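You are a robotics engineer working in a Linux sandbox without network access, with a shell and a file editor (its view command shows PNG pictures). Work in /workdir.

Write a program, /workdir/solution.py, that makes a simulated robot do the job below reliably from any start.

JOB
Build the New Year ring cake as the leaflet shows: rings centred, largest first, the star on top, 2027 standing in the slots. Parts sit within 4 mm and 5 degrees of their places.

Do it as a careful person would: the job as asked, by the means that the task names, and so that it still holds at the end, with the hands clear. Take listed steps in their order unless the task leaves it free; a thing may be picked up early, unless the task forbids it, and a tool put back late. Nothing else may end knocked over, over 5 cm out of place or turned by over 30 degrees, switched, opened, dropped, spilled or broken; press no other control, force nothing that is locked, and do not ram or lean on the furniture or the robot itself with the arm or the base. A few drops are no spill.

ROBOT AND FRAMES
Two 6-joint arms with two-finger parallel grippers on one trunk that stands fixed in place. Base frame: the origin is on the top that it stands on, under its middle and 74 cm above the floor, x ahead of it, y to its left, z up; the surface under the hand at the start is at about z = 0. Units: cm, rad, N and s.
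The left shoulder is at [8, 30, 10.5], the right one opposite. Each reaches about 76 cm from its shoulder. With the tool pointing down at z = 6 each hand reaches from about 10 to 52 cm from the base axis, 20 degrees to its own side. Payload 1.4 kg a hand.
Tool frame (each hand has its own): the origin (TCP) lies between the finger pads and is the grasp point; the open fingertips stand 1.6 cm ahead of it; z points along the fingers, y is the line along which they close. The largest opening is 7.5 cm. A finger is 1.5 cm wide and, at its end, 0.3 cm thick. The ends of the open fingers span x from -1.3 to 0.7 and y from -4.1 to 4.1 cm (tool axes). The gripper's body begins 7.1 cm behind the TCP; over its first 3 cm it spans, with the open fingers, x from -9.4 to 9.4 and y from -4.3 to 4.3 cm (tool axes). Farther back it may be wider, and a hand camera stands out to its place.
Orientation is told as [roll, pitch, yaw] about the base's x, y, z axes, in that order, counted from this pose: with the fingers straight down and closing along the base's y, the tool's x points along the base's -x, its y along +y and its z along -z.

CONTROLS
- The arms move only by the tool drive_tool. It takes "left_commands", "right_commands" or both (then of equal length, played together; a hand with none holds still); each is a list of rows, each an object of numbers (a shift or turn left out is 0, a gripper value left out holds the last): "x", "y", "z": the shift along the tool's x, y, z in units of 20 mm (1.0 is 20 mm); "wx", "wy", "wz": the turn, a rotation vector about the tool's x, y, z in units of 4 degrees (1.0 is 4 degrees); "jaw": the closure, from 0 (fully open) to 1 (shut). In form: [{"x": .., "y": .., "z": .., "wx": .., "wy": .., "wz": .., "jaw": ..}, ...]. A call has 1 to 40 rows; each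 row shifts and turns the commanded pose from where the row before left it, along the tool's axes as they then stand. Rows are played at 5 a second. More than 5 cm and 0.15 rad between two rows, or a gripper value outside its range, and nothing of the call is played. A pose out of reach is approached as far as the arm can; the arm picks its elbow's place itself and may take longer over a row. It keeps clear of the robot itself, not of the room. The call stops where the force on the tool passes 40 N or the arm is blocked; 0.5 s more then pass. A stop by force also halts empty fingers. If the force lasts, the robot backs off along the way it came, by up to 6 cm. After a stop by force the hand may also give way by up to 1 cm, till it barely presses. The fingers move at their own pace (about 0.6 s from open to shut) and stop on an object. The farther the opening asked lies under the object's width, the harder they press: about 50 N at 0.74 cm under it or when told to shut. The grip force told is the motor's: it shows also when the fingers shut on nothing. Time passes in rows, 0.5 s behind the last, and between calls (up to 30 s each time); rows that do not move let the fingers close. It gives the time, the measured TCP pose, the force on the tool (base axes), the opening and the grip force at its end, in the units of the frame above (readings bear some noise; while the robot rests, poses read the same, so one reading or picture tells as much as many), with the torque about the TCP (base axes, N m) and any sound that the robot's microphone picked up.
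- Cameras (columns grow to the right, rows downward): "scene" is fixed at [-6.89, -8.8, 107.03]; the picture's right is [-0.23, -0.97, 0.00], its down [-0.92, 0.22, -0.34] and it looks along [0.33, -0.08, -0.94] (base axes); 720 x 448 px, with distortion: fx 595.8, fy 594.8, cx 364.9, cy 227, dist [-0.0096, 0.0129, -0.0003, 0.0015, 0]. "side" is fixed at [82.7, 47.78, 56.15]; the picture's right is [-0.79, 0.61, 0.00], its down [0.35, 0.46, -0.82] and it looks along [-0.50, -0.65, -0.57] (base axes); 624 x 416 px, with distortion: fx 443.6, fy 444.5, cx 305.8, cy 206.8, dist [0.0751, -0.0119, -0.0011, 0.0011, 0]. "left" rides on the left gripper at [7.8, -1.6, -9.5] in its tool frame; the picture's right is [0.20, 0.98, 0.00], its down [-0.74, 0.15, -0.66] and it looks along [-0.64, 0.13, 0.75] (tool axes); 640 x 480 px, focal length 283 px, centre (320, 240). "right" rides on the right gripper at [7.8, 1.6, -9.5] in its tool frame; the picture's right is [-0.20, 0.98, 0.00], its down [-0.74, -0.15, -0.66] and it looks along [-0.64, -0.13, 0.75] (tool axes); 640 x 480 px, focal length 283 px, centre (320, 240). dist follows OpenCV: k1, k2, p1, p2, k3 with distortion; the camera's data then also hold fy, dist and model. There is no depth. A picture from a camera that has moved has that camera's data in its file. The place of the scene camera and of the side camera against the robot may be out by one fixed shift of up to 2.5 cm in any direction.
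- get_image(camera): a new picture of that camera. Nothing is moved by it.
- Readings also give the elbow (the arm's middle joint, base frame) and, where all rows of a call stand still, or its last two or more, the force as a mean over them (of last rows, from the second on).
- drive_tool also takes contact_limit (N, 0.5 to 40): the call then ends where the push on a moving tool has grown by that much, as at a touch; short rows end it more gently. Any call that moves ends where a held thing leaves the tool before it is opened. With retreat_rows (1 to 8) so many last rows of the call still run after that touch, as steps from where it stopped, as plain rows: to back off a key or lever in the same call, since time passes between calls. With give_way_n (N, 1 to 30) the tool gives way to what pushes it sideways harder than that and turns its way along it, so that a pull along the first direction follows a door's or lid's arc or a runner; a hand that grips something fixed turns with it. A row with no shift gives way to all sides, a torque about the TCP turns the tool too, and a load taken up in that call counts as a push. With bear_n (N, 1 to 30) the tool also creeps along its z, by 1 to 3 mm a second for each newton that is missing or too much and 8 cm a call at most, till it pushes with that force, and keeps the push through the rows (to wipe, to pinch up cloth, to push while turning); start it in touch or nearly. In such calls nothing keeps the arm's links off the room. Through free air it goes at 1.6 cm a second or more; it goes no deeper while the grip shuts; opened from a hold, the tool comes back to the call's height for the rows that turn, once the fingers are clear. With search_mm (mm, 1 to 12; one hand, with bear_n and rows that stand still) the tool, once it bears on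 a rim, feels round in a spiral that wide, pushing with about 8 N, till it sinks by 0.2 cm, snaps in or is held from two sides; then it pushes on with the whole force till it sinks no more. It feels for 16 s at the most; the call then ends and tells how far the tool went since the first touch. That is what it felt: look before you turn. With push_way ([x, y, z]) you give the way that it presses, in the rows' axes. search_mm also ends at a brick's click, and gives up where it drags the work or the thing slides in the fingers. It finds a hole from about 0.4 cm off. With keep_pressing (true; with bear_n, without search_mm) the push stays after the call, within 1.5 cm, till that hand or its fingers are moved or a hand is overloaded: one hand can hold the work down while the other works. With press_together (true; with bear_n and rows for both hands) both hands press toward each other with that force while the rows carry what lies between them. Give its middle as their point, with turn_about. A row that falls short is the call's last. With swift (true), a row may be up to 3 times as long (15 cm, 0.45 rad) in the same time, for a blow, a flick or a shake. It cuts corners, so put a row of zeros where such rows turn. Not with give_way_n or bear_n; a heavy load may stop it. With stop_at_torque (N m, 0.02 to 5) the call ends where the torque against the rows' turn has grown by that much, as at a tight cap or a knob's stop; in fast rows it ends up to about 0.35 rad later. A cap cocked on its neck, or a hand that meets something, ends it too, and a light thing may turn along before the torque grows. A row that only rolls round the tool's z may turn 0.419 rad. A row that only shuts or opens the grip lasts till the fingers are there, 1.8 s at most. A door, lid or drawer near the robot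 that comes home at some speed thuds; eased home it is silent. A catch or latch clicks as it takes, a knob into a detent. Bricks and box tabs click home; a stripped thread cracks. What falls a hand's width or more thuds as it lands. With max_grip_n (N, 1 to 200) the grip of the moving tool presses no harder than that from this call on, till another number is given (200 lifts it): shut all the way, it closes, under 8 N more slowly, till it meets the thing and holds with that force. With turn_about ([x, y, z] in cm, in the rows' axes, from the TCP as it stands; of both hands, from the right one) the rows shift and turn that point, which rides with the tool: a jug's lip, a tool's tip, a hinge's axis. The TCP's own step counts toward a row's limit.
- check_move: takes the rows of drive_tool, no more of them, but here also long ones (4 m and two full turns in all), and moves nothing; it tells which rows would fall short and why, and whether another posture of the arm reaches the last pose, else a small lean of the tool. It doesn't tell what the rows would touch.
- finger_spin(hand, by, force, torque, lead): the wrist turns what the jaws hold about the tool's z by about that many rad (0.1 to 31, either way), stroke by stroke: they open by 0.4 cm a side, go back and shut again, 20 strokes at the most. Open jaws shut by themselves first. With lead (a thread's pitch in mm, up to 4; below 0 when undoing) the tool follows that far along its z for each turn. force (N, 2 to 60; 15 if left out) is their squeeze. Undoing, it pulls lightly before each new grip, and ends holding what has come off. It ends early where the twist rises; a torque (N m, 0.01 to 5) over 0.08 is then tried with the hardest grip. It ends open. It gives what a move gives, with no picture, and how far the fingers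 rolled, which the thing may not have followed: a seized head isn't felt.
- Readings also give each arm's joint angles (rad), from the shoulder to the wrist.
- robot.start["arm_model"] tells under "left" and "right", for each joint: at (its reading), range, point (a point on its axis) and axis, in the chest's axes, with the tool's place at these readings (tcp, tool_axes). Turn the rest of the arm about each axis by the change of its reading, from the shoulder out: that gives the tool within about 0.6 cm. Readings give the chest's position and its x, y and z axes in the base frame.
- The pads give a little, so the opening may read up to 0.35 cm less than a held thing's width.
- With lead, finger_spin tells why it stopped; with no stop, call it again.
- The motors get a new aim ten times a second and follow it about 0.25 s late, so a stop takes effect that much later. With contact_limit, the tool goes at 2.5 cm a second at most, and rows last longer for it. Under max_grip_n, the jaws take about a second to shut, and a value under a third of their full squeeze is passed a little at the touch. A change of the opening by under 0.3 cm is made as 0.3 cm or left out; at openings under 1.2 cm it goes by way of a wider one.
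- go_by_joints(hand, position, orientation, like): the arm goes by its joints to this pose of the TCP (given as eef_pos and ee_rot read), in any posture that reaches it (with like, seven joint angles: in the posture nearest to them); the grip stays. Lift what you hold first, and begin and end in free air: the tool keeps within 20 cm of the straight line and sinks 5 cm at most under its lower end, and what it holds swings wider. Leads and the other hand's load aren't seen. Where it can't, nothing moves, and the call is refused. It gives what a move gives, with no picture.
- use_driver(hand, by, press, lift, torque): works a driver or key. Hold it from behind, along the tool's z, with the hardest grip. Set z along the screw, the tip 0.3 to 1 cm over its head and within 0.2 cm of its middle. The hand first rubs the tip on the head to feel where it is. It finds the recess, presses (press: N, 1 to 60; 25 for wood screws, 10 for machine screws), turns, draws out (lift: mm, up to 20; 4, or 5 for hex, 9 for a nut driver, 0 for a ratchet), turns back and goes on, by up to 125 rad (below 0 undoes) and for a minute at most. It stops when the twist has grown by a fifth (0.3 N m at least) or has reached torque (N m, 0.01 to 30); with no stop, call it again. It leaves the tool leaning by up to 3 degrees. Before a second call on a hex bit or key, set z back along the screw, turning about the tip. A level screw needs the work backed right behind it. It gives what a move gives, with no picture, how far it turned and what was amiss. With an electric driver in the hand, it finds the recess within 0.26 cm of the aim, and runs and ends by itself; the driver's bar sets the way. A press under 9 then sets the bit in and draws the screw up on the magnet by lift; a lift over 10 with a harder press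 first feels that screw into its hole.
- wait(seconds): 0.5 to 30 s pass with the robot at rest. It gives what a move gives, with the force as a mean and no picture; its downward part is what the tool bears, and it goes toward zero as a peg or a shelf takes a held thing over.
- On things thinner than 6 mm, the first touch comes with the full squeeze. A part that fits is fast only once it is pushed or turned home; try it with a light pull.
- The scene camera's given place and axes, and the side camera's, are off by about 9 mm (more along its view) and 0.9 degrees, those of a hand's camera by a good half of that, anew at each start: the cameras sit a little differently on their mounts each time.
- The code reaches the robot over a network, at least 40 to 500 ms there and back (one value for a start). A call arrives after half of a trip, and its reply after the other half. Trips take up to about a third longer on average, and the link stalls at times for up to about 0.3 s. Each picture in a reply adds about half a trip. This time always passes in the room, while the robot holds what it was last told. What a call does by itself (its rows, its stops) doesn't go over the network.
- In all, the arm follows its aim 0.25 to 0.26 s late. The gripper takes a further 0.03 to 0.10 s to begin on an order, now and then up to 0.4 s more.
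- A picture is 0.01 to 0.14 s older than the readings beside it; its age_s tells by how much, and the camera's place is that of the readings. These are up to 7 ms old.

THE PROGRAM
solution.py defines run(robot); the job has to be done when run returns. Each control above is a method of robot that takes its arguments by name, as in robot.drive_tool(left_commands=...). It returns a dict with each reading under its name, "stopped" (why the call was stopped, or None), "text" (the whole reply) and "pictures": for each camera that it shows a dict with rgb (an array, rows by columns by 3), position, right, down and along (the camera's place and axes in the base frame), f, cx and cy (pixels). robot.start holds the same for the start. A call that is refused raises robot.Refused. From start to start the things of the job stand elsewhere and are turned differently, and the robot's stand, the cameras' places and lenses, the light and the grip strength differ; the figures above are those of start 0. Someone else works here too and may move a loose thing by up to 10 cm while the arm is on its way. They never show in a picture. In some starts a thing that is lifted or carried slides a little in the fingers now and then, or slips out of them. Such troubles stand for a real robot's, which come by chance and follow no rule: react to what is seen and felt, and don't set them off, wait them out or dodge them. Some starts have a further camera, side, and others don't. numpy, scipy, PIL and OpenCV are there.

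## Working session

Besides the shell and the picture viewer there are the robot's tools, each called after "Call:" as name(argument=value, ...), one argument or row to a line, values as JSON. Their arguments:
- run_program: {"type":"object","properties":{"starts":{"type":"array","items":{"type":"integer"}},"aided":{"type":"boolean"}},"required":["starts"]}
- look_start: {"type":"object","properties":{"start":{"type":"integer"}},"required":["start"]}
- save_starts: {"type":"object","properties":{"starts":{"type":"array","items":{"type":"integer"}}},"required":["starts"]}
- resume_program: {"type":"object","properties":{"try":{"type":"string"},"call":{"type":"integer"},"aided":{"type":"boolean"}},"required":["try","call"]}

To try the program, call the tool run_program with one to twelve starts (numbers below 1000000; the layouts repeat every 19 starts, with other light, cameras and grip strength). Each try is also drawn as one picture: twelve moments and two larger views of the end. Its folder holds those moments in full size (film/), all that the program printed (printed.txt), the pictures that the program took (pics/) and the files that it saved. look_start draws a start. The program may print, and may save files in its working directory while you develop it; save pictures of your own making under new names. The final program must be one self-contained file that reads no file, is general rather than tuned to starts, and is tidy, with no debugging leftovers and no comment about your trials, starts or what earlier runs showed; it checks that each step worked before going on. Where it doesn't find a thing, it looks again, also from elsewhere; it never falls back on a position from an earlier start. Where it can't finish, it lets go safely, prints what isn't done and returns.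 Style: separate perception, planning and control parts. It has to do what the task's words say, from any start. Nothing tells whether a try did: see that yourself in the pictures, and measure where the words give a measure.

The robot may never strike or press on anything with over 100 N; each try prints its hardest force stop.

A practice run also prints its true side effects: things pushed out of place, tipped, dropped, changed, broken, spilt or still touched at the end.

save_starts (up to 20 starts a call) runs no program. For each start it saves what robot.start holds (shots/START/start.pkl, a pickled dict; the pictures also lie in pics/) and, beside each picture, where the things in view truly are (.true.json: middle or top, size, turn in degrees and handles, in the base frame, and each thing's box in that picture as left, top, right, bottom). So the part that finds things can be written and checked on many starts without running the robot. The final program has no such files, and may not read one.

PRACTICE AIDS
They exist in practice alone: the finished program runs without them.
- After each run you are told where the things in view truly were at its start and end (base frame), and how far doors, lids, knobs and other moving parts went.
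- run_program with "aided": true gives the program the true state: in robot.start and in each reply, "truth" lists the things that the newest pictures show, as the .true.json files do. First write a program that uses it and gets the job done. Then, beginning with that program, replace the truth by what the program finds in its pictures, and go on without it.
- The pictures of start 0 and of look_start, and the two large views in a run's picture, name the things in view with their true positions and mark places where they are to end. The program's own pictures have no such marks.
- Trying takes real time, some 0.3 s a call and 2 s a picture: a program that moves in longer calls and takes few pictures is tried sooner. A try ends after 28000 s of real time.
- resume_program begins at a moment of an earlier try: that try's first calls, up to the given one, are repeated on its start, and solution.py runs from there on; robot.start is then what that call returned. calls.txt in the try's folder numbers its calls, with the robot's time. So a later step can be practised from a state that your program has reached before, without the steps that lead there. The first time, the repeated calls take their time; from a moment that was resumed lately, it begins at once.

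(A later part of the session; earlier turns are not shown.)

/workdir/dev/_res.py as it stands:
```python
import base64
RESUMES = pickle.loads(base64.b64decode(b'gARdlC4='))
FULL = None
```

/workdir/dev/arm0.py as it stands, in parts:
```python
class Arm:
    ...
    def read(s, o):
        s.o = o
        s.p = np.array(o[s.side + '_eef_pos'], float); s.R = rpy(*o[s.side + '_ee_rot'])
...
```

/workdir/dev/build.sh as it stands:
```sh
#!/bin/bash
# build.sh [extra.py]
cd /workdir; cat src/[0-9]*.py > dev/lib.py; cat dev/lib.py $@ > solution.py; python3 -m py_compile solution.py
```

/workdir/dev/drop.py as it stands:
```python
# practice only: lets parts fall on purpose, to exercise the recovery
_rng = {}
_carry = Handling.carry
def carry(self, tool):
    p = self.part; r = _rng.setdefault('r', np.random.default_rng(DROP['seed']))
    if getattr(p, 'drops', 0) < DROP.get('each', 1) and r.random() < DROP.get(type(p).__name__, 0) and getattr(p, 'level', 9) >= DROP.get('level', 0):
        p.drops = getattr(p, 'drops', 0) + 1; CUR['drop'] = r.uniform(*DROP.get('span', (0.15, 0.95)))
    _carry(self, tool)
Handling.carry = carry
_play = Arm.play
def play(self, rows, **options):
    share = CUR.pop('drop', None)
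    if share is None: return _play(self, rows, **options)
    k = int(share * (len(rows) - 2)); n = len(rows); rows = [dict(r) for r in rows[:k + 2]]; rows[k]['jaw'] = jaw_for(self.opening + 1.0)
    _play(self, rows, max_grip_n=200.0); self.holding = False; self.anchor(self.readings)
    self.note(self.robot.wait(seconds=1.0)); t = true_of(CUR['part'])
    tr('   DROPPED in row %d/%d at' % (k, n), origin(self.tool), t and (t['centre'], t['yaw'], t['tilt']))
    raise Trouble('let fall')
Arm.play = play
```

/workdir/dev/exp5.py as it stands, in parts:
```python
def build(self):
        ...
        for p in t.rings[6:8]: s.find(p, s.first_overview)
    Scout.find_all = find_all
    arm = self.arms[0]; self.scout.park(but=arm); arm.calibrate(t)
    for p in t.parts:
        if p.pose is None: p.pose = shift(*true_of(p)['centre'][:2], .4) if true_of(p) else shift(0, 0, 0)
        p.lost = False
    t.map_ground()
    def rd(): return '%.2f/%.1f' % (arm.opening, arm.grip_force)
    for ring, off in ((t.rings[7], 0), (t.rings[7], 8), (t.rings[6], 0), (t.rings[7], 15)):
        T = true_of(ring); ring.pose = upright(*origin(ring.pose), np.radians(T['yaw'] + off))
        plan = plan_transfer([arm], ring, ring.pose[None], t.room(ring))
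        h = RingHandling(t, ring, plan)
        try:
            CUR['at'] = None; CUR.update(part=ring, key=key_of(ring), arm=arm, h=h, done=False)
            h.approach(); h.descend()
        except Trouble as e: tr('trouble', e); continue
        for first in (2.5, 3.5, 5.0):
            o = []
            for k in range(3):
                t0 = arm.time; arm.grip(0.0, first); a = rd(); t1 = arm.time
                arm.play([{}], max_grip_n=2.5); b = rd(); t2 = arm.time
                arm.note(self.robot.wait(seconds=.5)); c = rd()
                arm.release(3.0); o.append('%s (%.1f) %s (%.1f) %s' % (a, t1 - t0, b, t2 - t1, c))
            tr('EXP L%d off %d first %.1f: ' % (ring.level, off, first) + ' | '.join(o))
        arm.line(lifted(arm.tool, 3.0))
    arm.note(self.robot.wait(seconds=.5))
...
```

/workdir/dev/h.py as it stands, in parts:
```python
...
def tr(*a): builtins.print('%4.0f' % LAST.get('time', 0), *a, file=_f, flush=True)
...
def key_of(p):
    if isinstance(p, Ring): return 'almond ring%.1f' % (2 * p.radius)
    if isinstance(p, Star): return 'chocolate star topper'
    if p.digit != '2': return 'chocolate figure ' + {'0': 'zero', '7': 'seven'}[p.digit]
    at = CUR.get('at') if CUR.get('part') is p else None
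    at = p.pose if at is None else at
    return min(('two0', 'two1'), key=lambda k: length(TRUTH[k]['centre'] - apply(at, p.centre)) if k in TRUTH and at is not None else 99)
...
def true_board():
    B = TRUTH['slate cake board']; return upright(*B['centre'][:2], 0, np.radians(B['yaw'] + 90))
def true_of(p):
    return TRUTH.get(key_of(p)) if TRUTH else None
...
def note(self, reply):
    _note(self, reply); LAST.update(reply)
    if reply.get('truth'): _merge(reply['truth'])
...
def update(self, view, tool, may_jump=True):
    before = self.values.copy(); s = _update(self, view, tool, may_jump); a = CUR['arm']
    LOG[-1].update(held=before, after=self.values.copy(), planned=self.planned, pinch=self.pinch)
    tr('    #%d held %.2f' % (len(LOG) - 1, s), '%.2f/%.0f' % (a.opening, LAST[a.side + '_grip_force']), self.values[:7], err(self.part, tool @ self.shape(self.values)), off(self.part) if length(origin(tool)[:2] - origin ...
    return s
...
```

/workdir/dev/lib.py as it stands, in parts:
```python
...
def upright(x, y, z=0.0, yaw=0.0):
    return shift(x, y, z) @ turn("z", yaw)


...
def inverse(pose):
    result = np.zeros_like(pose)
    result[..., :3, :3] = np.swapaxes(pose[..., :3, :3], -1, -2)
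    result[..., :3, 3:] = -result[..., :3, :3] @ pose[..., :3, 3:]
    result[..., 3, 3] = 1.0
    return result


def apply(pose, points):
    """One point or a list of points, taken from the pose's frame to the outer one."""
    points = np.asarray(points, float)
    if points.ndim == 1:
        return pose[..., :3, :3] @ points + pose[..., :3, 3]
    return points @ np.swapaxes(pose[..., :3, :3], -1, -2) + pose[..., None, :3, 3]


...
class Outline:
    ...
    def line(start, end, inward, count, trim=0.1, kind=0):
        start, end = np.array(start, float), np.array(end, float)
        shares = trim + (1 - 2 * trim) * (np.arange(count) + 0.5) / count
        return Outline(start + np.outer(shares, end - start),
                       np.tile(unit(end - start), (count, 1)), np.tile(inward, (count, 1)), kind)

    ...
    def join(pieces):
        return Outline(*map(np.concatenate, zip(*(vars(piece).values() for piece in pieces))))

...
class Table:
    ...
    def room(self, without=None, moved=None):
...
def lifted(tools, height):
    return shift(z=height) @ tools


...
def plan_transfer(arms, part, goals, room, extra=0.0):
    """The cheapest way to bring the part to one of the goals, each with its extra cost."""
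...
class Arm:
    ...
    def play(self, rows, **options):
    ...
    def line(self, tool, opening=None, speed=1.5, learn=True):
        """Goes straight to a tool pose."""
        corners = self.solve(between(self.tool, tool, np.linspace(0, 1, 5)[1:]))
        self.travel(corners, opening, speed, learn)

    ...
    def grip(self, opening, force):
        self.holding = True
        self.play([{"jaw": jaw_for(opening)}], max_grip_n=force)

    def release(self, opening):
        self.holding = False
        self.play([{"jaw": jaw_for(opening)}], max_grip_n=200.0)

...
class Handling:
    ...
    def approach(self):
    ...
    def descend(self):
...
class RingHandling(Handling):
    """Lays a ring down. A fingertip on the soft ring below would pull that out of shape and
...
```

```bash
cd /workdir/dev; python3 - <<'E'
s=open('exp5.py').read()
i=s.index('    for ring, off in');j=s.index('    arm.note(self.robot.wait(seconds=.5))\nBuilder')
s=s[:i]+'''    for ring, first in ((t.rings[6], 5.0), (t.rings[4], 2.5)):
        o = []
        try:
            T = true_of(ring); ring.lost = False; ring.pose = upright(*apply(t.board @ inverse(true_board()), T['centre'])[:2], .4, np.radians(T['yaw']))
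            plan = plan_transfer([arm], ring, ring.pose[None], t.room(ring))
            h = RingHandling(t, ring, plan); h.seated = False
            CUR['at'] = None; CUR.update(part=ring, key=key_of(ring), arm=arm, h=h, done=False)
            h.approach(); h.descend()
            for start in np.r_[np.arange(2.0, 2.36, .05), np.arange(2.7, 3.06, .05)]:
                arm.release(start); s0 = arm.opening
                t0 = arm.time; arm.grip(0.0, first); a = rd(); t1 = arm.time; arm.play([{}], max_grip_n=2.5)
                o.append('%.2f(%.2f): %s (%.1f) %s' % (start, s0, a, t1 - t0, rd()))
        except Trouble as e: o.append(str(e)[-70:])
        arm.release(3.0); arm.line(lifted(arm.tool, 3.0))
        tr('EXP first %.1f L%d: ' % (first, ring.level) + ' | '.join(o))
'''+s[j:]
open('exp8.py','w').write(s)
E
cd ..; dev/build.sh dev/h.py dev/exp8.py
```

```text
(no output)
```

Call:
run_program(
  starts=[219,226,215],
  aided=true,
)

```text
start 219: the program ran to its end; ended at 220 s after 141 calls; force stops 0; side effects: rc ring6 broken; picture: runs/053_start219/film.png
truly, at the start (base frame, cm): slate cake board middle [36.2, -26.0, 1.0], turned -94.0 degrees; almond ring middle [24.1, 8.4, 1.1], turned -92.0 degrees; almond ring middle [46.3, -63.5, 1.1], turned -87.0 degrees; almond ring middle [40.1, -3.5, 1.1], turned -92.0 degrees; almond ring middle [32.3, -51.7, 1.1], turned -87.0 degrees; almond ring middle [27.5, -66.6, 1.1], turned -87.0 degrees; almond ring middle [43.5, 11.2, 1.1], turned -92.0 degrees; almond ring middle [24.1, 8.4, 1.1], turned -92.0 degrees; almond ring middle [46.3, -63.5, 1.1], turned -87.0 degrees; almond ring middle [40.1, -3.5, 1.1], turned -92.0 degrees; almond ring middle [32.3, -51.7,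 1.1], turned -87.0 degrees; chocolate star topper middle [20.0, -6.5, 3.9], turned -92.0 degrees; chocolate figure two middle [18.1, -22.5, 3.7], turned -97.0 degrees; chocolate figure zero middle [16.7, -34.5, 3.7], turned -97.0 degrees; chocolate figure two middle [17.4, -28.5, 3.7], turned -97.0 degrees; chocolate figure seven middle [18.8, -16.7, 3.7], turned -97.0 degrees
truly, at the end (base frame, cm): slate cake board middle [36.2, -26.0, 1.0], turned -94.0 degrees; almond ring middle [23.9, 8.4, 1.1], turned -91.0 degrees; almond ring middle [46.2, -63.6, 1.1], turned -87.0 degrees; almond ring middle [39.9, -3.5, 1.1], turned -91.0 degrees; almond ring middle [32.1, -51.7, 1.1], turned -87.0 degrees; almond ring middle [27.7, -67.2, 1.1], turned -92.0 degrees; almond ring middle [43.3, 11.2, 1.1], turned -91.0 degrees; almond ring middle [24.2, 8.6, 1.1], turned -87.0 degrees; almond ring middle [46.2, -63.6, 1.1], turned -87.0 degrees; almond ring middle [39.9, -3.5, 1.1], turned -91.0 degrees; almond ring middle [32.1, -51.7, 1.1], turned -87.0 degrees; chocolate star topper middle [19.8, -6.6, 3.9], turned -91.0 degrees; chocolate figure two middle [18.1, -22.5, 3.7], turned -97.0 degrees; chocolate figure zero middle [16.7, -34.5, 3.7], turned -97.0 degrees; chocolate figure two middle [17.4, -28.5, 3.7], turned -97.0 degrees; chocolate figure seven middle [18.8, -16.7, 3.7], turned -97.0 degrees

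start 226: the program ran to its end; ended at 159 s after 84 calls; force stops 0; side effects: none; picture: runs/053_start226/film.png
truly, at the start (base frame, cm): slate cake board middle [40.6, -20.5, 1.0], turned -91.0 degrees; almond ring middle [21.2, 13.0, 1.1], turned -89.0 degrees; almond ring middle [46.6, -58.6, 1.1], turned -94.0 degrees; almond ring middle [37.8, 1.9, 1.1], turned -89.0 degrees; almond ring middle [34.0, -45.2, 1.1], turned -94.0 degrees; almond ring middle [27.5, -59.5, 1.1], turned -94.0 degrees; almond ring middle [40.5, 16.7, 1.1], turned -89.0 degrees; almond ring middle [21.2, 13.0, 1.1], turned -89.0 degrees; almond ring middle [46.6, -58.6, 1.1], turned -94.0 degrees; almond ring middle [37.8, 1.9, 1.1], turned -89.0 degrees; almond ring middle [34.0, -45.2, 1.1], turned -94.0 degrees; chocolate star topper middle [17.8, -2.0, 3.9], turned -89.0 degrees; chocolate figure two middle [21.3, -17.4, 3.7], turned -84.0 degrees; chocolate figure zero middle [22.5, -29.4, 3.7], turned -84.0 degrees; chocolate figure two middle [21.9, -23.4, 3.7], turned -84.0 degrees; chocolate figure seven middle [20.7, -11.5, 3.7], turned -84.0 degrees
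truly, at the end (base frame, cm): slate cake board middle [40.6, -20.5, 1.0], turned -91.0 degrees; almond ring middle [21.2, 13.0, 1.1], turned -89.0 degrees; almond ring middle [46.6, -58.6, 1.1], turned -94.0 degrees; almond ring middle [37.8, 1.9, 1.1], turned -89.0 degrees; almond ring middle [34.0, -45.2, 1.1], turned -94.0 degrees; almond ring middle [27.5, -59.5, 1.1], turned -94.0 degrees; almond ring middle [40.5, 16.7, 1.1], turned -89.0 degrees; almond ring middle [21.1, 13.1, 1.1], turned -88.0 degrees; almond ring middle [46.6, -58.6, 1.1], turned -94.0 degrees; almond ring middle [37.8, 1.9, 1.1], turned -89.0 degrees; almond ring middle [34.0, -45.2, 1.1], turned -94.0 degrees; chocolate star topper middle [17.8, -2.0, 3.9], turned -89.0 degrees; chocolate figure two middle [21.3, -17.4, 3.7], turned -84.0 degrees; chocolate figure zero middle [22.5, -29.4, 3.7], turned -84.0 degrees; chocolate figure two middle [21.9, -23.4, 3.7], turned -84.0 degrees; chocolate figure seven middle [20.7, -11.5, 3.7], turned -84.0 degrees

start 215: the program ran to its end; ended at 142 s after 85 calls; force stops 0; side effects: rc ring6 broken; picture: runs/053_start215/film.png
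truly, at the start (base frame, cm): slate cake board middle [36.5, -26.0, 1.0], turned -90.0 degrees; almond ring middle [24.5, 8.5, 1.1], turned -92.0 degrees; almond ring middle [46.8, -66.1, 1.1], turned -104.0 degrees; almond ring middle [40.4, -3.6, 1.1], turned -92.0 degrees; almond ring middle [36.7, -50.7, 1.1], turned -104.0 degrees; almond ring middle [27.8, -63.6, 1.1], turned -104.0 degrees; almond ring middle [43.9, 11.1, 1.1], turned -92.0 degrees; almond ring middle [24.5, 8.5, 1.1], turned -92.0 degrees; almond ring middle [46.8, -66.1, 1.1], turned -104.0 degrees; almond ring middle [40.4, -3.6, 1.1], turned -92.0 degrees; almond ring middle [36.7, -50.7, 1.1], turned -104.0 degrees; chocolate star topper middle [20.2, -6.3, 3.9], turned -92.0 degrees; chocolate figure two middle [19.4, -23.7, 3.7], turned -97.0 degrees; chocolate figure zero middle [17.9, -35.7, 3.7], turned -97.0 degrees; chocolate figure two middle [18.7, -29.7, 3.7], turned -97.0 degrees; chocolate figure seven middle [20.1, -17.8, 3.7], turned -97.0 degrees
truly, at the end (base frame, cm): slate cake board middle [36.5, -26.0, 1.0], turned -90.0 degrees; almond ring middle [24.5, 8.5, 1.1], turned -92.0 degrees; almond ring middle [46.8, -66.1, 1.1], turned -104.0 degrees; almond ring middle [40.3, -3.6, 1.1], turned -92.0 degrees; almond ring middle [36.7, -50.7, 1.1], turned -104.0 degrees; almond ring middle [27.8, -63.6, 1.1], turned -104.0 degrees; almond ring middle [43.9, 11.1, 1.1], turned -92.0 degrees; almond ring middle [22.8, 8.2, 0.2], turned -93.0 degrees; almond ring middle [46.8, -66.1, 1.1], turned -104.0 degrees; almond ring middle [40.3, -3.6, 1.1], turned -92.0 degrees; almond ring middle [36.7, -50.7, 1.1], turned -104.0 degrees; chocolate star topper middle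 [20.2, -6.3, 3.9], turned -92.0 degrees; chocolate figure two middle [19.4, -23.7, 3.7], turned -97.0 degrees; chocolate figure zero middle [17.9, -35.7, 3.7], turned -97.0 degrees; chocolate figure two middle [18.7, -29.7, 3.7], turned -97.0 degrees; chocolate figure seven middle [20.1, -17.8, 3.7], turned -97.0 degrees
```

```bash
cd /workdir; for r in runs/053*; do echo $r; grep -E 'EXP|rouble|Error' $r/trace.txt | tr -s ' '; done
```

```text
runs/053_start215
 135 EXP first 5.0 L6: 2.00(1.98): 1.26/22.4 (1.9) 1.26/6.1 | 2.05(2.05): 1.46/5.3 (1.2) 1.42/3.0 | 2.10(2.11): 1.37/15.4 (1.6) 1.10/4.5 | 2.15(2.20): 1.28/4.8 (1.8) 1.24/2.5 | 2.20(2.23): 1.31/3.7 (1.5) 1.28/2.3 | 2.25(2.29): 0.94/32.6 (2.1) 0.74/21.9 | 2.30(2.32): 0.70/42.0 (1.9) 0.65/7.1 | 2.35(2.34): 0.56/55.7 (1.9) 0.59/7.1 | 2.70(2.70): 0.68/4.5 (2.0) 0.67/2.9 | 2.75(2.75): 0.52/8.9 (2.8) 0.56/6.7 | 2.80(2.75): 0.76/3.7 (2.1) 0.76/2.2 | 2.85(2.84): 0.59/6.8 (2.8) 0.59/7.0 | 2.90(2.90): 0.52/4.9 (2.8) 0.59/7.2 | 2.95(3.01): 1.15/2.8 (2.0) 1.15/2.3 | 3.00(3.04): 1.31/3.7 (2.0) 1.30/2.2 | 3.05(3.10): 1.28/4.7 (2.0) 1.24/2.7
 140 EXP first 2.5 L4: the right arm cannot reach
runs/053_start219
 136 EXP first 5.0 L6: 2.00(1.96): 1.43/2.5 (1.8) 1.43/2.7 | 2.05(2.02): 1.36/3.8 (2.0) 1.36/3.5 | 2.10(2.05): 1.50/3.5 (1.4) 1.36/3.7 | 2.15(2.16): 1.33/3.0 (1.8) 1.33/3.7 | 2.20(2.23): 1.43/4.5 (1.4) 1.40/3.4 | 2.25(2.30): 1.47/4.3 (1.3) 1.45/2.8 | 2.30(2.32): 1.50/3.4 (1.5) 1.36/3.8 | 2.35(2.37): 1.52/3.0 (1.5) 1.36/3.8 | 2.70(2.65): 1.52/3.8 (1.5) 1.24/4.4 | 2.75(2.76): 1.29/16.7 (2.8) 1.29/4.5 | 2.80(2.78): 1.27/4.5 (2.5) 1.29/4.5 | 2.85(2.88): 1.45/4.5 (1.7) 1.43/2.1 | 2.90(2.92): 1.45/3.2 (1.9) 1.13/3.8 | 2.95(2.97): 1.27/5.8 (2.5) 1.24/4.5 | 3.00(3.04): 1.33/6.2 (2.0) 1.29/3.7 | 3.05(3.08): 1.36/4.4 (1.9) 1.33/2.2
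 218 EXP first 2.5 L4: 2.00(2.02): 1.20/22.4 (1.8) 1.27/5.0 | 2.05(2.07): 1.45/5.0 (1.3) 1.43/2.0 | 2.10(2.12): 1.47/4.1 (1.3) 1.45/2.4 | 2.15(2.14): 1.40/3.1 (1.8) 1.40/2.9 | 2.20(2.21): 1.36/3.8 (2.1) 1.36/3.4 | 2.25(2.25): 1.45/5.7 (1.3) 1.40/2.8 | 2.30(2.30): 1.47/4.2 (1.6) 1.45/2.4 | 2.35(2.35): 1.40/19.7 (1.5) 1.38/2.3 | 2.70(2.69): 1.54/1.8 (1.7) 1.29/11.8 | 2.75(2.78): 1.27/4.1 (2.6) 1.29/4.9 | 2.80(2.78): 1.20/3.0 (2.4) 1.22/6.9 | 2.85(2.81): 1.38/20.0 (1.7) 1.31/3.7 | 2.90(2.92): 1.45/3.6 (1.9) 1.45/2.2 | 2.95(2.94): 1.47/2.4 (1.9) 1.47/1.7 | 3.00(2.97): 1.50/1.9 (1.9) 1.36/2.6 | 3.05(3.06): 1.36/2.2 (2.7) 1.36/2.6
runs/053_start226
 152 EXP first 5.0 L6: 2.00(2.04): 1.38/2.9 (2.1) 1.38/2.5 | 2.05(2.08): 1.45/4.3 (1.5) 1.43/2.5 | 2.10(2.11): 1.50/3.6 (1.5) 1.33/2.6 | 2.15(2.15): 1.51/2.9 (1.5) 1.24/3.3 | 2.20(2.25): 1.32/3.2 (2.2) 1.30/2.4 | 2.25(2.31): 1.41/4.5 (1.9) 1.36/2.3 | 2.30(2.26): 1.44/3.8 (1.5) 1.33/2.1 | 2.35(2.34): 1.43/3.9 (1.8) 1.29/3.5 | 2.70(2.68): 1.35/2.2 (2.5) 1.35/2.4 | 2.75(2.75): 1.35/3.1 (2.5) 1.33/2.7 | 2.80(2.83): 1.36/1.9 (2.7) 1.36/2.1 | 2.85(2.86): 1.32/2.6 (2.8) 1.32/2.7 | 2.90(2.92): 1.41/4.8 (2.2) 1.36/2.1 | 2.95(2.95): 1.44/3.7 (2.1) 1.27/2.9 | 3.00(2.98): 1.45/3.0 (2.1) 1.35/2.1 | 3.05(3.04): 1.40/1.6 (2.7) 1.38/1.6
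 156 EXP first 2.5 L4: the right arm cannot reach
```

```bash
cd /workdir; wc -l src/*; ls dev; cat dev/resume.sh dev/build.sh dev/tr.sh dev/sum.sh
```

```text
   133 src/10_geometry.py
   168 src/20_arm_model.py
   269 src/30_parts.py
   331 src/40_view.py
   133 src/42_board.py
    96 src/44_ring.py
   134 src/46_solid.py
   278 src/48_parts_seen.py
   445 src/60_plan.py
   196 src/70_arm.py
   350 src/75_handling.py
   299 src/80_builder.py
  2832 total
_res.py
a1.py
a10.py
a2.py
a3.py
a4.py
a5.py
a6.py
a7.py
a8.py
a9.py
arm0.py
b1.py
b10.py
b11.py
b12.py
b13.py
b14.py
b15.py
b16.py
b17.py
b18.py
b2.py
b3.py
b4.py
b5.py
b6.py
b7.py
b8.py
b9.py
build.sh
c1.py
c2.py
c3.py
c4.py
cal1.pkl
crop.py
drop.py
e1.py
e2.py
ed.py
exp1.py
exp2.py
exp3.py
exp4.py
exp5.py
exp6.py
exp7.py
exp8.py
finger.pkl
g1.py
g2.py
g3.py
g4.py
g5.py
g6.py
h.py
h_truth.py
k1.py
k2.pkl
k2.py
k3.py
k4.py
k5.py
k6.py
k7.py
kin.py
lib.py
lib_043.py
lib_044.py
m1.py
m2.py
m3.py
m4.py
m5.py
m6.py
mont.py
n1.py
n2.py
n3.py
n4.py
n5.py
n6.py
o1.py
o2.py
o3.py
p1.pkl
p1.py
p2.py
p3.py
q1.py
r1.pkl
r1.py
r2.py
r3.py
r4.py
r5.py
r6.py
resume.sh
s1.py
s16.pkl
s2.py
s3.py
s4.py
s5.py
show.py
sol_031.py
st.py
sum.sh
t1.py
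t10.py
t11.py
t12.py
t13.py
t14.py
t2.py
t3.py
t4.py
t5.py
t6.py
t7.py
t8.py
t9.py
t_common.py
tr.sh
trace.txt
v1.py
vis0.py
w1.py
w2.py
w3.py
w4.py
w5.py
w6.py
w7.py
#!/bin/bash
# resume.sh "RUN STATE [DROPDICT]" ...   (extra: env FULL=dropdict for unresumed runs)
cd /workdir; python3 - "$@" <<'PY'
import pickle,sys,base64,os
out=[]
for a in sys.argv[1:]:
    run,k,*drop=a.split(None,2)
    S=pickle.load(open(f'/workdir/runs/{run}/states.pkl','rb'));s=S[int(k)]
    for p,q in zip(s['parts'],S[1]['parts'] if len(S)>1 else s['parts']):
        if 'home' not in p and p['moves']: p['home']=q['pose']
    s['drop']=drop[0] if drop else None
    print(run,'call',s['call'],'time',s['time']);out.append(s)
open('/workdir/dev/_res.py','w').write('import base64\nRESUMES = pickle.loads(base64.b64decode(%r))\nFULL = %r\n'%(base64.b64encode(pickle.dumps(out)),os.environ.get('FULL')))
PY
dev/build.sh dev/h.py dev/_res.py dev/drop.py
#!/bin/bash
# build.sh [extra.py]
cd /workdir; cat src/[0-9]*.py > dev/lib.py; cat dev/lib.py $@ > solution.py; python3 -m py_compile solution.py
#!/bin/bash
# tr.sh RUN FROM TO [pattern to leave out]
awk -v a=${2:-0} -v b=${3:-9999} '$1>=a && $1<=b' /workdir/runs/$1*/trace.txt | grep -vE "${4:-rest 0.6|-- state}" | tr -s ' ' | cut -c1-165
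#!/bin/bash
# sum.sh run-prefix : condensed traces
for d in /workdir/runs/$1*; do echo "== $(basename $d)"; grep -E '!!|MOVED|inspected|Error' $d/trace.txt | cut -c1-170
python3 - $d <<'PY'
import sys,re,numpy as np
L=open(sys.argv[1]+'/trace.txt').read().split('\n')
o=[]
for l in L:
    m=re.search(r'END .*OFF \[(.*)\] z(\S+) T(\d+) Y(\S+)',l)
    if m:
        d=np.hypot(*map(float,m[1].split()));y=(int(m[4])+90)%180-90
        o.append('%.0f'%(10*d)+('z'+m[2] if abs(float(m[2]))>.15 else '')+('T'+m[3] if int(m[3])>1 else '')+('Y%d'%y if 'ring' not in l and abs(y)>1 else ''))
print('END mm:',' '.join(o),'| moves',sum(' cost ' in l for l in L),'lowers',sum('lowered' in l for l in L),L[-2])
PY
done
```

```bash
cd /workdir; cat src/80_builder.py
```

```text
# ======================================================================================
# Control: looking for things
# ======================================================================================


TIME_ALLOWED = 2480.0


class Scout:
    """Finds the board and the parts: roughly from afar, then exactly with a hand's camera."""

    LOOKOUT = np.array([0.0, -0.05, 1.5, 1.45, np.pi / 2, 0.0])

    def __init__(self, robot, arms, table):
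        self.robot, self.arms, self.table = robot, arms, table
        self.first_overview = []
        self.corrections = {camera: np.eye(4) for camera in ("scene", "side")
                            if camera in robot.start["pictures"]}

    def mind_the_time(self):
        if max(arm.time for arm in self.arms) > TIME_ALLOWED:
            raise Defeat("the time is up")

    def park(self, but=None):
        for arm in self.arms:
            if arm is not but and length(arm.joints - arm.parked) > 0.3:
                arm.go(arm.parked, self.table.room())

    def overviews(self):
        """Views of the whole table: by the fixed cameras, then by the raised hands."""
        for camera, correction in self.corrections.items():
            self.park()
            picture = self.robot.get_image(camera=camera)["pictures"][camera]
            yield camera, fixed_view(picture, correction)
        for arm in self.arms:
            self.park(but=arm)
            arm.go(self.LOOKOUT, self.table.room())
            yield arm.side, arm.look()

    def find_board(self):
        for camera, view in itertools.chain(self.overviews(), self.overviews()):
            if (seen := find_board(view)) is not None:
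                return camera, view, seen
        raise Defeat("the board is nowhere to be seen")

    def survey(self):
        table = self.table
        camera, view, seen = self.find_board()
        table.board = levelled(seen, 0.0)
        view = view.moved(table.board @ inverse(seen))
        if camera in self.corrections:
            self.corrections[camera] = table.board @ inverse(seen)
        spots = spots_about(origin(table.board) + TRAY_TOP * UP, 60.0, 0.35)
        for ring in table.rings:
            scores = spot_ring(view, ring, spots)
            if scores.max() > 0.88:
                ring.pose = shift(*spots[scores > scores.max() - 0.02].mean(0))
                ring.lost = False
        table.map_ground()
        self.first_overview = [(camera, view)]
        distances = [length(origin(arm.foot) - origin(table.board)) for arm in self.arms]
        for arm, distance in zip(self.arms, distances):
            arm.handicap = min((distance - min(distances)) / 10, 2.0)

    def take_stock(self):
        """While the board is bare: calibrates the arms, and finds the parts and their trays."""
        table = self.table
        for arm in sorted(self.arms, key=lambda arm: -arm.handicap):
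            if not arm.calibration.sightings:
                self.park(but=arm)
                arm.calibrate(table)
        self.find_all()
        table.map_ground()
        for rings in table.batches():
            _, view = self.look_at(np.mean([origin(ring.pose) for ring in rings], 0), [], self.arms)
            yaw = measure_heading(view, rings, yaw_of(table.board) - np.pi / 2) if view else 0.0
            for ring in rings:
                ring.pose = upright(*origin(ring.pose), yaw)
        zero, seven = table.figures[YEAR.index("0")], table.figures[YEAR.index("7")]
        if zero.pose[:3, 0] @ seven.pose[:3, 0] < 0:
            zero.pose = zero.pose @ turn("z", np.pi)
        table.map_trays()

    def find_all(self):
        for part in self.table.parts:
            self.find(part, self.first_overview)
        self.first_overview = []

    def hints(self, part, views):
        """Places where the part may be, the likeliest first."""
        table = self.table
        if part.pose is not None:
            yield origin(part.pose)
        spots = spots_about(WORKPLACE + TRAY_TOP * UP, REACH, 0.4)
        astray = np.maximum(outside(region_around(table.ground), spots), 0)
        spots, astray = spots[astray < 20], astray[astray < 20]
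        for _, view in itertools.chain(views, self.overviews()):
            if isinstance(part, Ring):
                scores = spot_ring(view, part, spots)
            else:
                view = view.moved()
                for other in table.known():
                    hide_part(view, other, other.pose, 4)
                scores = spot_solids(view, spots)
            yield from peaks(spots, scores - 0.015 * astray, 1 if isinstance(part, Ring) else 3)

    def find(self, part, views):
        if not part.lost:
            return
        part.searches += 1
        for spot in self.hints(part, views):
            eyes, arms = [], self.arms
            while len(eyes) < 3:
                arm, view = self.look_at(spot, eyes, arms)
                if view is None:
                    break
                eyes, arms = [*eyes, view.eye], [arm]
                if len(eyes) > 1:
                    self.examine(spot, arm.views[-4:])
                if not part.lost:
                    part.searches = 0
                    return
        raise (Trouble if part.searches < 2 else Defeat)(f"{part.name} is nowhere to be seen")

    def look_at(self, target, eyes, arms, front=None):
        """The arm that can look at the target best, and its view; None if it is out of reach."""
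        self.mind_the_time()
        room = self.table.room()
        (cost, joints), arm = min(((plan_view(arm, target, eyes, room, front), arm)
                                   for arm in arms), key=lambda plan: plan[0][0])
        if not np.isfinite(cost):
            return arm, None
        self.park(but=arm)
        arm.go(joints, room)
        arm.views.append(arm.look())
        return arm, arm.views[-1]

    def examine(self, spot, views):
        """Takes note of all the lost parts that the views show near the spot."""
        table = self.table
        for view, part in itertools.product(views, table.known()):
            if not isinstance(part, Ring):
                hide_part(view, part, part.pose)
        kinds = {part.name: part for part in table.parts if part.lost}.values()
        views, taken = [view.among(table.known()) for view in views], []
        for kind, pose in recognise(views, kinds, table.search_spots(spot, 11.0)):
            part = next((part for part in table.parts if part.lost and part.name == kind.name), None)
            if part and not any(part.clashes(pose, other) for other in taken):
                part.pose, part.lost = straightened(pose), False
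                taken.append(part)
                table.in_doubt |= table.over_board(pose)

    def inspect(self):
        """Measures anew all that is on the board, from more sides while any is not seen well."""
        table, views, eyes = self.table, [], []
        parts, stack = table.on_board(), table.stack()
        middle, top = (origin(table.rings[level].goal(table.board))
                       for level in (len(stack) // 2, len(stack) * 4 // 5))
        slots = apply(table.board, (SLOT_AHEAD + 2, 0.0, 5.0)), UP - table.board[:3, 0]
        poses = {}
        for target, front in [slots if table.toppings() else (middle, None), (top, None)] * 2:
            if (view := self.look_at(target, eyes, self.arms, front)[1]) is None:
                continue
            eyes.append(view.eye)
            if (error := board_error(view, table.board, stack, table.toppings())) is not None:
                views.append(view.moved(inverse(error)))
            if len(views) > 1:
                poses = {part: measure_in_views([view.among(table.others(part)) for view in views],
                                                part, 0.6) for part in parts}
                if all(pose is not None for pose in poses.values()):
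                    break
        table.in_doubt = False
        if not views:
            return self.follow_board()
        for part, pose in poses.items():
            bears_load = any(poses.get(other) is not None and tilt_of(poses[other]) < 0.06
                             for other in table.covering(part, part.pose, 0.6))
            part.lost = pose is None and not bears_load
            part.pose = part.pose if pose is None else pose

    def follow_board(self):
        """Finds the board again, and takes it that what stood on it has gone along."""
        table = self.table
        seen = levelled(self.find_board()[2], 0.0)
        for part in table.on_board():
            part.pose = seen @ inverse(table.board) @ part.pose
        table.board = seen


# ======================================================================================
# Control: the job
# ======================================================================================


class Builder:
    MOVES_PER_PART = 12
    TROUBLES = 25

    def __init__(self, robot):
        self.robot = robot
        self.arms = [Arm(robot, "right"), Arm(robot, "left")]
        self.table = Table([arm.foot for arm in self.arms])
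        self.scout = Scout(robot, self.arms, self.table)
        self.figures = []
        self.inspected = False

    def build(self):
        for arm in self.arms:
            arm.wake()
        self.scout.survey()
        for _ in range(self.TROUBLES):
            try:
                while self.step():
                    self.scout.mind_the_time()
                return
            except (Trouble, self.robot.Refused) as trouble:
                print(f"Trouble: {trouble}")
        raise Defeat("too much has gone wrong")

    def step(self):
        """Does the next thing that the job needs; tells whether there was any."""
        table = self.table
        if table.in_doubt:
            self.scout.inspect()
            self.inspected = True
        elif not table.trays:
            self.scout.take_stock()
        elif len(table.known()) < len(table.parts):
            self.scout.find_all()
        elif (part := self.next_part()) is not None:
            self.advance(part)
        else:
            table.in_doubt = not self.inspected
            return table.in_doubt
        return True

    def in_place(self, part):
        if part.lost or self.table.board is None:
            return False
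        aside, up, turned_by = part.offset(self.table.board)
        settled = part.nudges > 1 or self.table.covering(part, part.pose, 0.6)
        return aside < (0.42 if settled else part.aim) and up < 0.4 and turned_by < 0.07

    def next_part(self):
        """The first part, in the leaflet's order, that is not in its place."""
        table = self.table
        for part in [*table.rings, table.star]:
            if not self.in_place(part):
                return part
        if not self.figures:
            for figure, slot in plan_figures(self.arms, table):
                figure.slot = slot
                self.figures.append(figure)
        return next((figure for figure in self.figures if not self.in_place(figure)), None)

    def advance(self, part):
        """Takes one step toward putting the part in its place."""
        table = self.table
        first = table.next_to_move(part)
        plan = plan_move(self.arms, table, first, aside=first is not part)
        if not np.isfinite(plan.cost):
            raise Defeat(f"{first.name} is out of reach")
        self.scout.park(but=plan.arm)
        first.moves += 1
        if first.moves > self.MOVES_PER_PART:
            raise Defeat(f"{first.name} does not get to its place")
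        first.nudges += length(origin(plan.goal) - origin(first.pose)) < NUDGE
        for arm in self.arms:
            arm.views.clear()
        self.inspected = False
        handling = handling_for(first)(table, first, plan)
        pick = handling.pick
        try:
            handling.run()
        except (Trouble, self.robot.Refused):
            first.failed_picks.append(pick)
            table.in_doubt |= table.over_board(first.pose) and bool(table.stack())
            raise

    def finish(self):
        """Lets go, takes the hands away and tells what is not done."""
        try:
            for arm in self.arms:
                if arm.holding:
                    arm.release(FULL_OPENING)
            self.scout.park()
        except (Trouble, self.robot.Refused) as trouble:
            print(f"The arms could not be parked: {trouble}")
        left = [part.name for part in self.table.parts if not self.in_place(part)]
        print(f"Not in place: {', '.join(left)}." if left else "The cake is built.")


def run(robot):
    builder = Builder(robot)
    try:
        builder.build()
    except (Defeat, Trouble, robot.Refused) as defeat:
        print(f"Giving up: {defeat}")
    builder.finish()
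```

```bash
cd /workdir; cat src/75_handling.py
```

```text
# ======================================================================================
# Control: moving one part
# ======================================================================================


class Handling:
    """One transfer of a part, in which the hand's camera checks each step.

    start and goal are where this camera has the part and its seat, so its own error cancels.
    A part that is seated already and can slide is only pushed into place.
    """

    slides = True

    def __init__(self, table, part, plan):
        self.table, self.part, self.plan = table, part, plan
        self.arm, self.grip = plan.arm, plan.grip
        self.start, self.goal = part.pose, plan.goal
        self.room = table.room(part)
        self.held = Held(part, plan.grip, plan.grasp, plan.grasp)
        self.error = np.eye(4)
        self.lifted = self.board_seen = False
        self.crowded = isinstance(part, Ring) and on_a_ring(part.pose)
        way = origin(self.goal) - origin(self.start)
        self.seated = (self.slides and length(way) < NUDGE and abs(way[2]) < 0.5
                       and tilt_of(self.start) < 0.1)

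    @property
    def pick(self):
        return self.start @ self.plan.stance @ self.plan.grasp

    @property
    def held_pose(self):
        return self.arm.tool @ inverse(self.held.grasp)

    def run(self):
        self.approach()
        try:
            self.descend()
            self.take()
            self.move()
        except Trouble:
            if self.lifted and self.gripping():
                self.set_aside()
            raise
        finally:
            self.let_go()
        self.sight(0.5)
        if self.table.over_board(self.goal) and not self.board_seen:
            self.table.in_doubt = True

    def board_error(self, view, pose):
        """What takes the board to where the view has it, with the part at this pose on it."""
        table = self.table
        hiding = (dict(table.toppings()) | {self.part: pose}).items()
        if table.over_board(pose):
            if (error := board_error(view, table.board, table.stack(), hiding)) is not None:
                self.error, self.board_seen = error, True
        return self.error

    def refined(self, view, pose):
        return pose

    def sight(self, doubt):
        """Measures the part where it rests."""
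        part, view = self.part, self.arm.look()
        among = view.among(self.table.others(part))
        fit = measure_resting(among, part, self.start, doubt)
        if not fit.sound:
            fit = measure_resting(among, part, self.start, 2 * doubt, 0.05)
        part.lost = not fit.sound
        if part.lost:
            raise Trouble(f"{part.name} is not where it was")
        step = to_step(inverse(self.start) @ fit.pose)
        error = self.board_error(view, fit.pose)
        part.pose = self.refined(view.moved(inverse(error)),
                                 straightened(inverse(error) @ fit.pose))
        self.start = straightened(error @ part.pose)
        part.lost = length(step[:3]) > 2.5 or length(step[3:]) > 0.25
        if part.lost:
            raise Trouble(f"{part.name} has moved")

    def approach(self):
        arm, part, opening = self.arm, self.part, self.grip.opening
        stand = standing_back(arm, lifted(self.pick, part.lift), self.room, opening)
        arm.go(arm.solve(stand), self.table.room(), opening)
        self.sight(1.5)
        arm.line(lifted(self.pick, part.lift))
        arm.settle(lifted(self.pick, part.lift), 0.15)
        self.sight(0.4)

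    def descend(self):
        arm = self.arm
        arm.line(lifted(self.pick, 0.35), learn=False)
        arm.settle(lifted(self.pick, 0.35), 0.12, 2)
        arm.lower(self.pick)
        if arm.tool[2, 3] > self.pick[2, 3] + 0.25:
            arm.lower(self.pick)
        if arm.tool[2, 3] > self.pick[2, 3] + 0.55:
            raise Trouble(f"the fingers did not get down beside {self.part.name}")
        if self.crowded:
            arm.settle(self.pick)

    def take(self):
        """Closes the fingers; where the hold is shallow, once more from lower down."""
        for last_try in (False, True):
            self.close()
            reached = inverse(self.start @ self.plan.stance) @ self.arm.tool
            self.held = Held(self.part, self.grip, self.plan.grasp, reached)
            self.track()
            rise = self.held.values[2]
            if last_try or rise > -0.3 or self.crowded:
                return
            self.arm.release(self.grip.opening)
            self.arm.lower(lifted(self.arm.tool, max(rise, -0.6)))

    def pick_up(self):
        sunk = self.room.sunk(self.part.body(self.held_pose))
        self.arm.line(lifted(self.arm.tool, max(self.part.lift, sunk + 1.0)))

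    def move(self):
        self.lifted = True
        if self.seated:
            self.track(self.plan.goal, may_jump=False)
            return self.align(self.plan.goal)
        if not self.table.over_board(self.start) and tilt_of(self.start) < 0.2:
            self.part.home = self.start
        self.pick_up()
        self.track()
        self.deliver(self.plan.goal)

    def track(self, seat=None, may_jump=True):
        """Measures the part in the fingers, and the seat that it is to go to."""
        if not self.gripping():
            self.part.lost = True
            raise Trouble(f"{self.part.name} is not in the fingers")
        view = self.arm.look()
        self.held.update(view.among(self.table.others(self.part)), self.arm.tool, may_jump)
        if seat is not None and self.table.over_board(seat):
            seen = self.find_seat(view, seat)
            self.goal = levelled(seen, seen[2, 3])

    def find_seat(self, view, seat):
        return self.board_error(view, self.held_pose) @ seat

    def carry(self, tool):
        load = self.part.body(inverse(self.held.grasp))[::1 + len(self.part.spheres) // 16]
        joints = self.arm.solve(tool)
        if joint_margin(joints) < -0.2:
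            raise Trouble(f"the {self.arm.side} arm cannot reach")
        self.error, self.board_seen = np.eye(4), False
        self.arm.travel(plan_route(self.arm, joints, self.room, self.grip.width, load), speed=2.5)

    def set_aside(self):
        """Puts the part down on a tray, to be taken anew."""
        stops = self.table.stops(self.part)
        cost = (handling_cost(self.arm, self.part, stops, self.grip, self.room,
                              self.held.grasp[None])[0]
                + 0.03 * length(origin(stops) - origin(self.held_pose)))
        if np.isfinite(cost).any():
            self.goal = stops[cost.argmin()]
            self.arm.line(lifted(self.arm.tool, 1.5))
            self.deliver(self.goal)

    def let_go(self):
        arm, part = self.arm, self.part
        if self.lifted:
            part.lost = not self.gripping()
            pose = self.held_pose
            if part.lost or tilt_of(self.goal) < 0.1:
                pose = levelled(pose, TRAY_TOP if part.lost else self.goal[2, 3])
            self.start = part.pose = pose
        opening = min(max(self.grip.width + self.spare_opening, arm.opening), FULL_OPENING)
        arm.release(opening)
        above = lifted(arm.tool, part.lift)
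        arm.line(above)
        arm.line(standing_back(arm, above, self.room, opening), speed=3.0)


class RingHandling(Handling):
    """Lays a ring down. A fingertip on the soft ring below would pull that out of shape and
    place, so the ring is let go from where the fingertips are still clear of it."""

    spare_opening = 1.0
    TIP_CLEARANCE = 0.4

    def refined(self, view, pose):
        """Measures a stacked ring again at its known height, and checks the one below."""
        table, height = self.table, self.table.stack_height(pose)
        if height is None:
            return pose
        ray = origin(pose) - view.eye
        guess = levelled(shift(*ray * (height - pose[2, 3]) / ray[2]) @ pose, height)
        fit = measure_stacked(view, self.part, guess, 0.2)
        self.part.pose = fit.pose if fit.sound else guess
        for below in [ring for ring in table.stack() if ring.pose[2, 3] < height - 0.7][-1:]:
            fit = measure_stacked(view.among([self.part]), below, below.pose, 0.5)
            if fit.share < 0.4 or length(origin(fit.pose) - origin(below.pose)) > 0.22:
                table.in_doubt = True
        return self.part.pose

    def close(self):
        """Presses briefly, so that the pads bed in, and then holds lightly."""
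        arm, ring = self.arm, self.part
        least = 0.76 * self.grip.width
        arm.grip(0.0, ring.squeeze)
        if arm.opening > least:
            arm.play([{}], max_grip_n=2.5)
        if arm.opening < least:
            ring.pose = ring.pose @ turn("z", np.pi / len(ring.sides))
            raise Trouble(f"{ring.name} gives too much in the fingers")

    def gripping(self):
        return self.arm.holding and self.arm.opening > 0.55 * self.grip.width

    def pick_up(self):
        arm, ring, grasp = self.arm, self.part, self.held.flat_grasp
        if ring.swing:
            poses = ring.swung(arm.tool @ inverse(grasp), np.arange(1, 7) / 6, self.held.squash)
            arm.travel(arm.solve(poses @ grasp), speed=2.0)
        super().pick_up()

    def landing(self, shares):
        """The ring's poses as it is swung down, with its far side on the wall below."""
        ring, squash = self.part, self.held.squash
        beyond = ring.middle + 0.2 - ring.far_side(squash)
        beyond *= bool(ring.swing and on_a_ring(self.goal))
        return ring.swung(self.goal @ shift(y=beyond), shares, squash)

    @property
    def hover(self):
        """The height above its seat at which the ring is let go."""
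        return max(self.TIP_CLEARANCE - fingertip_height(self.held.flat_grasp, self.arm.opening),
                   0.1 if self.part.swing else 0.2)

    def deliver(self, seat):
        arm, held = self.arm, self.held
        self.carry(lifted(self.landing(1.0) @ held.grasp, 2.0))
        self.track(seat)
        if self.part.swing:
            shares = np.linspace(1, 0, 7)
            tools = self.landing(shares) @ between(held.flat_grasp, held.grasp, shares)
            heights = 0.1 + (1 - shares) * self.hover
            arm.travel(arm.solve(lifted(tools, heights)), speed=1.5)
            self.track(seat)
        self.align(seat)

    def align(self, seat):
        """Brings the ring over its place, barely lifted."""
        def tool(higher=0.0):
            return lifted(self.goal @ self.held.flat_grasp, self.hover + higher)

        arm = self.arm
        arm.line(tool(0.15), learn=False)
        for _ in range(4):
            arm.settle(tool(), 0.08, 3)
            self.track(seat, may_jump=False)
            error = origin(tool()) - origin(arm.tool)
            if length(error[:2]) < 0.1 and abs(error[2]) < 0.15:
                break


class SolidHandling(Handling):
    """Stands a part in its seat, feeling about for that if need be, or sets it on a tray."""

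    slides = False
    spare_opening = 1.5
    PROBES = [(0, 0), (0, 0), (0.16, 0), (-0.16, 0), (0, 0.22), (0, -0.22), (0.3, 0), (-0.3, 0)]

    def close(self):
        self.arm.grip(self.grip.width - 0.4, self.part.squeeze)

    def gripping(self):
        return self.arm.holding and self.arm.grip_force > 1.0

    def check_room(self, tool):
        """Makes sure that the hand has room with the part as it has come to sit in it."""
        joints = self.arm.solve(tool)
        clearance, _ = room_for(self.arm, joints, self.room, self.grip.width)
        if joint_margin(joints) < -0.2 or min(clearance, own_clearance(self.arm, joints)) < -1.0:
            raise Trouble(f"{self.part.name} sits too far askew in the fingers")

    def deliver(self, seat):
        def tool(height):
            return lifted(self.goal @ shift(*probe) @ self.held.grasp, height)

        arm, hover, probe, rim = self.arm, self.part.seat_depth + 0.35, (0, 0), -np.inf
        self.check_room(tool(0.0))
        self.carry(tool(hover + 1.5))
        self.track(seat)
        self.check_room(tool(0.0))
        for probe in self.PROBES:
            arm.line(tool(hover), learn=False)
            for _ in range(3):
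                arm.settle(tool(hover), 0.05, 3)
                self.track(seat)
                if length((origin(tool(hover)) - origin(arm.tool))[:2]) < 0.07:
                    break
            if not self.table.over_board(seat):
                return arm.lower(tool(-0.8), 0.25)
            arm.lower(tool(-0.25))
            self.track(may_jump=False)
            height = self.held_pose[2, 3] - self.goal[2, 3]
            if height < max(0.22, rim - 0.45):
                return
            if height > self.part.seat_depth + 0.15:
                self.held.sink(arm.tool, height - self.part.seat_depth + 0.15)
            rim = max(rim, self.held_pose[2, 3] - self.goal[2, 3])
        raise Trouble(f"{self.part.name} does not go into its seat")


class StarHandling(SolidHandling):
    """Puts the star's peg into the top ring, wherever that is, and then centres the two."""

    slides = True

    def find_seat(self, view, seat):
        top, error = self.table.rings[-1], self.board_error(view, self.held_pose)
        if not self.seated:
            fit = measure_resting(view, top, error @ top.pose, 0.2, 0.005)
            if fit.share > 0.5 and fit.count > 25:
                hole = origin(fit.pose) + (RING_HEIGHT - PEG_LENGTH) * UP
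                return shift(*hole - origin(seat)) @ seat
        return error @ seat

    def deliver(self, seat):
        super().deliver(seat)
        if self.table.over_board(seat):
            self.seated = True
            self.track(seat, may_jump=False)
            self.align(seat)

    def align(self, seat):
        """Eases the star off the top ring and draws that along by the peg."""
        arm, height = self.arm, self.arm.tool[2, 3] + 0.25
        for count in range(4):
            error = to_step(inverse(self.goal) @ self.held_pose)
            if not self.board_seen or length(error[:2]) < 0.15 and abs(error[5]) < 0.04:
                break
            tool = self.goal @ self.held.grasp
            if not count:
                arm.line(lifted(arm.tool, 0.25), learn=False)
            arm.settle(lifted(tool, height - tool[2, 3]), 0.05, 3)
            self.track(seat, may_jump=False)


def handling_for(part):
    return {Ring: RingHandling, Star: StarHandling, Figure: SolidHandling}[type(part)]
```

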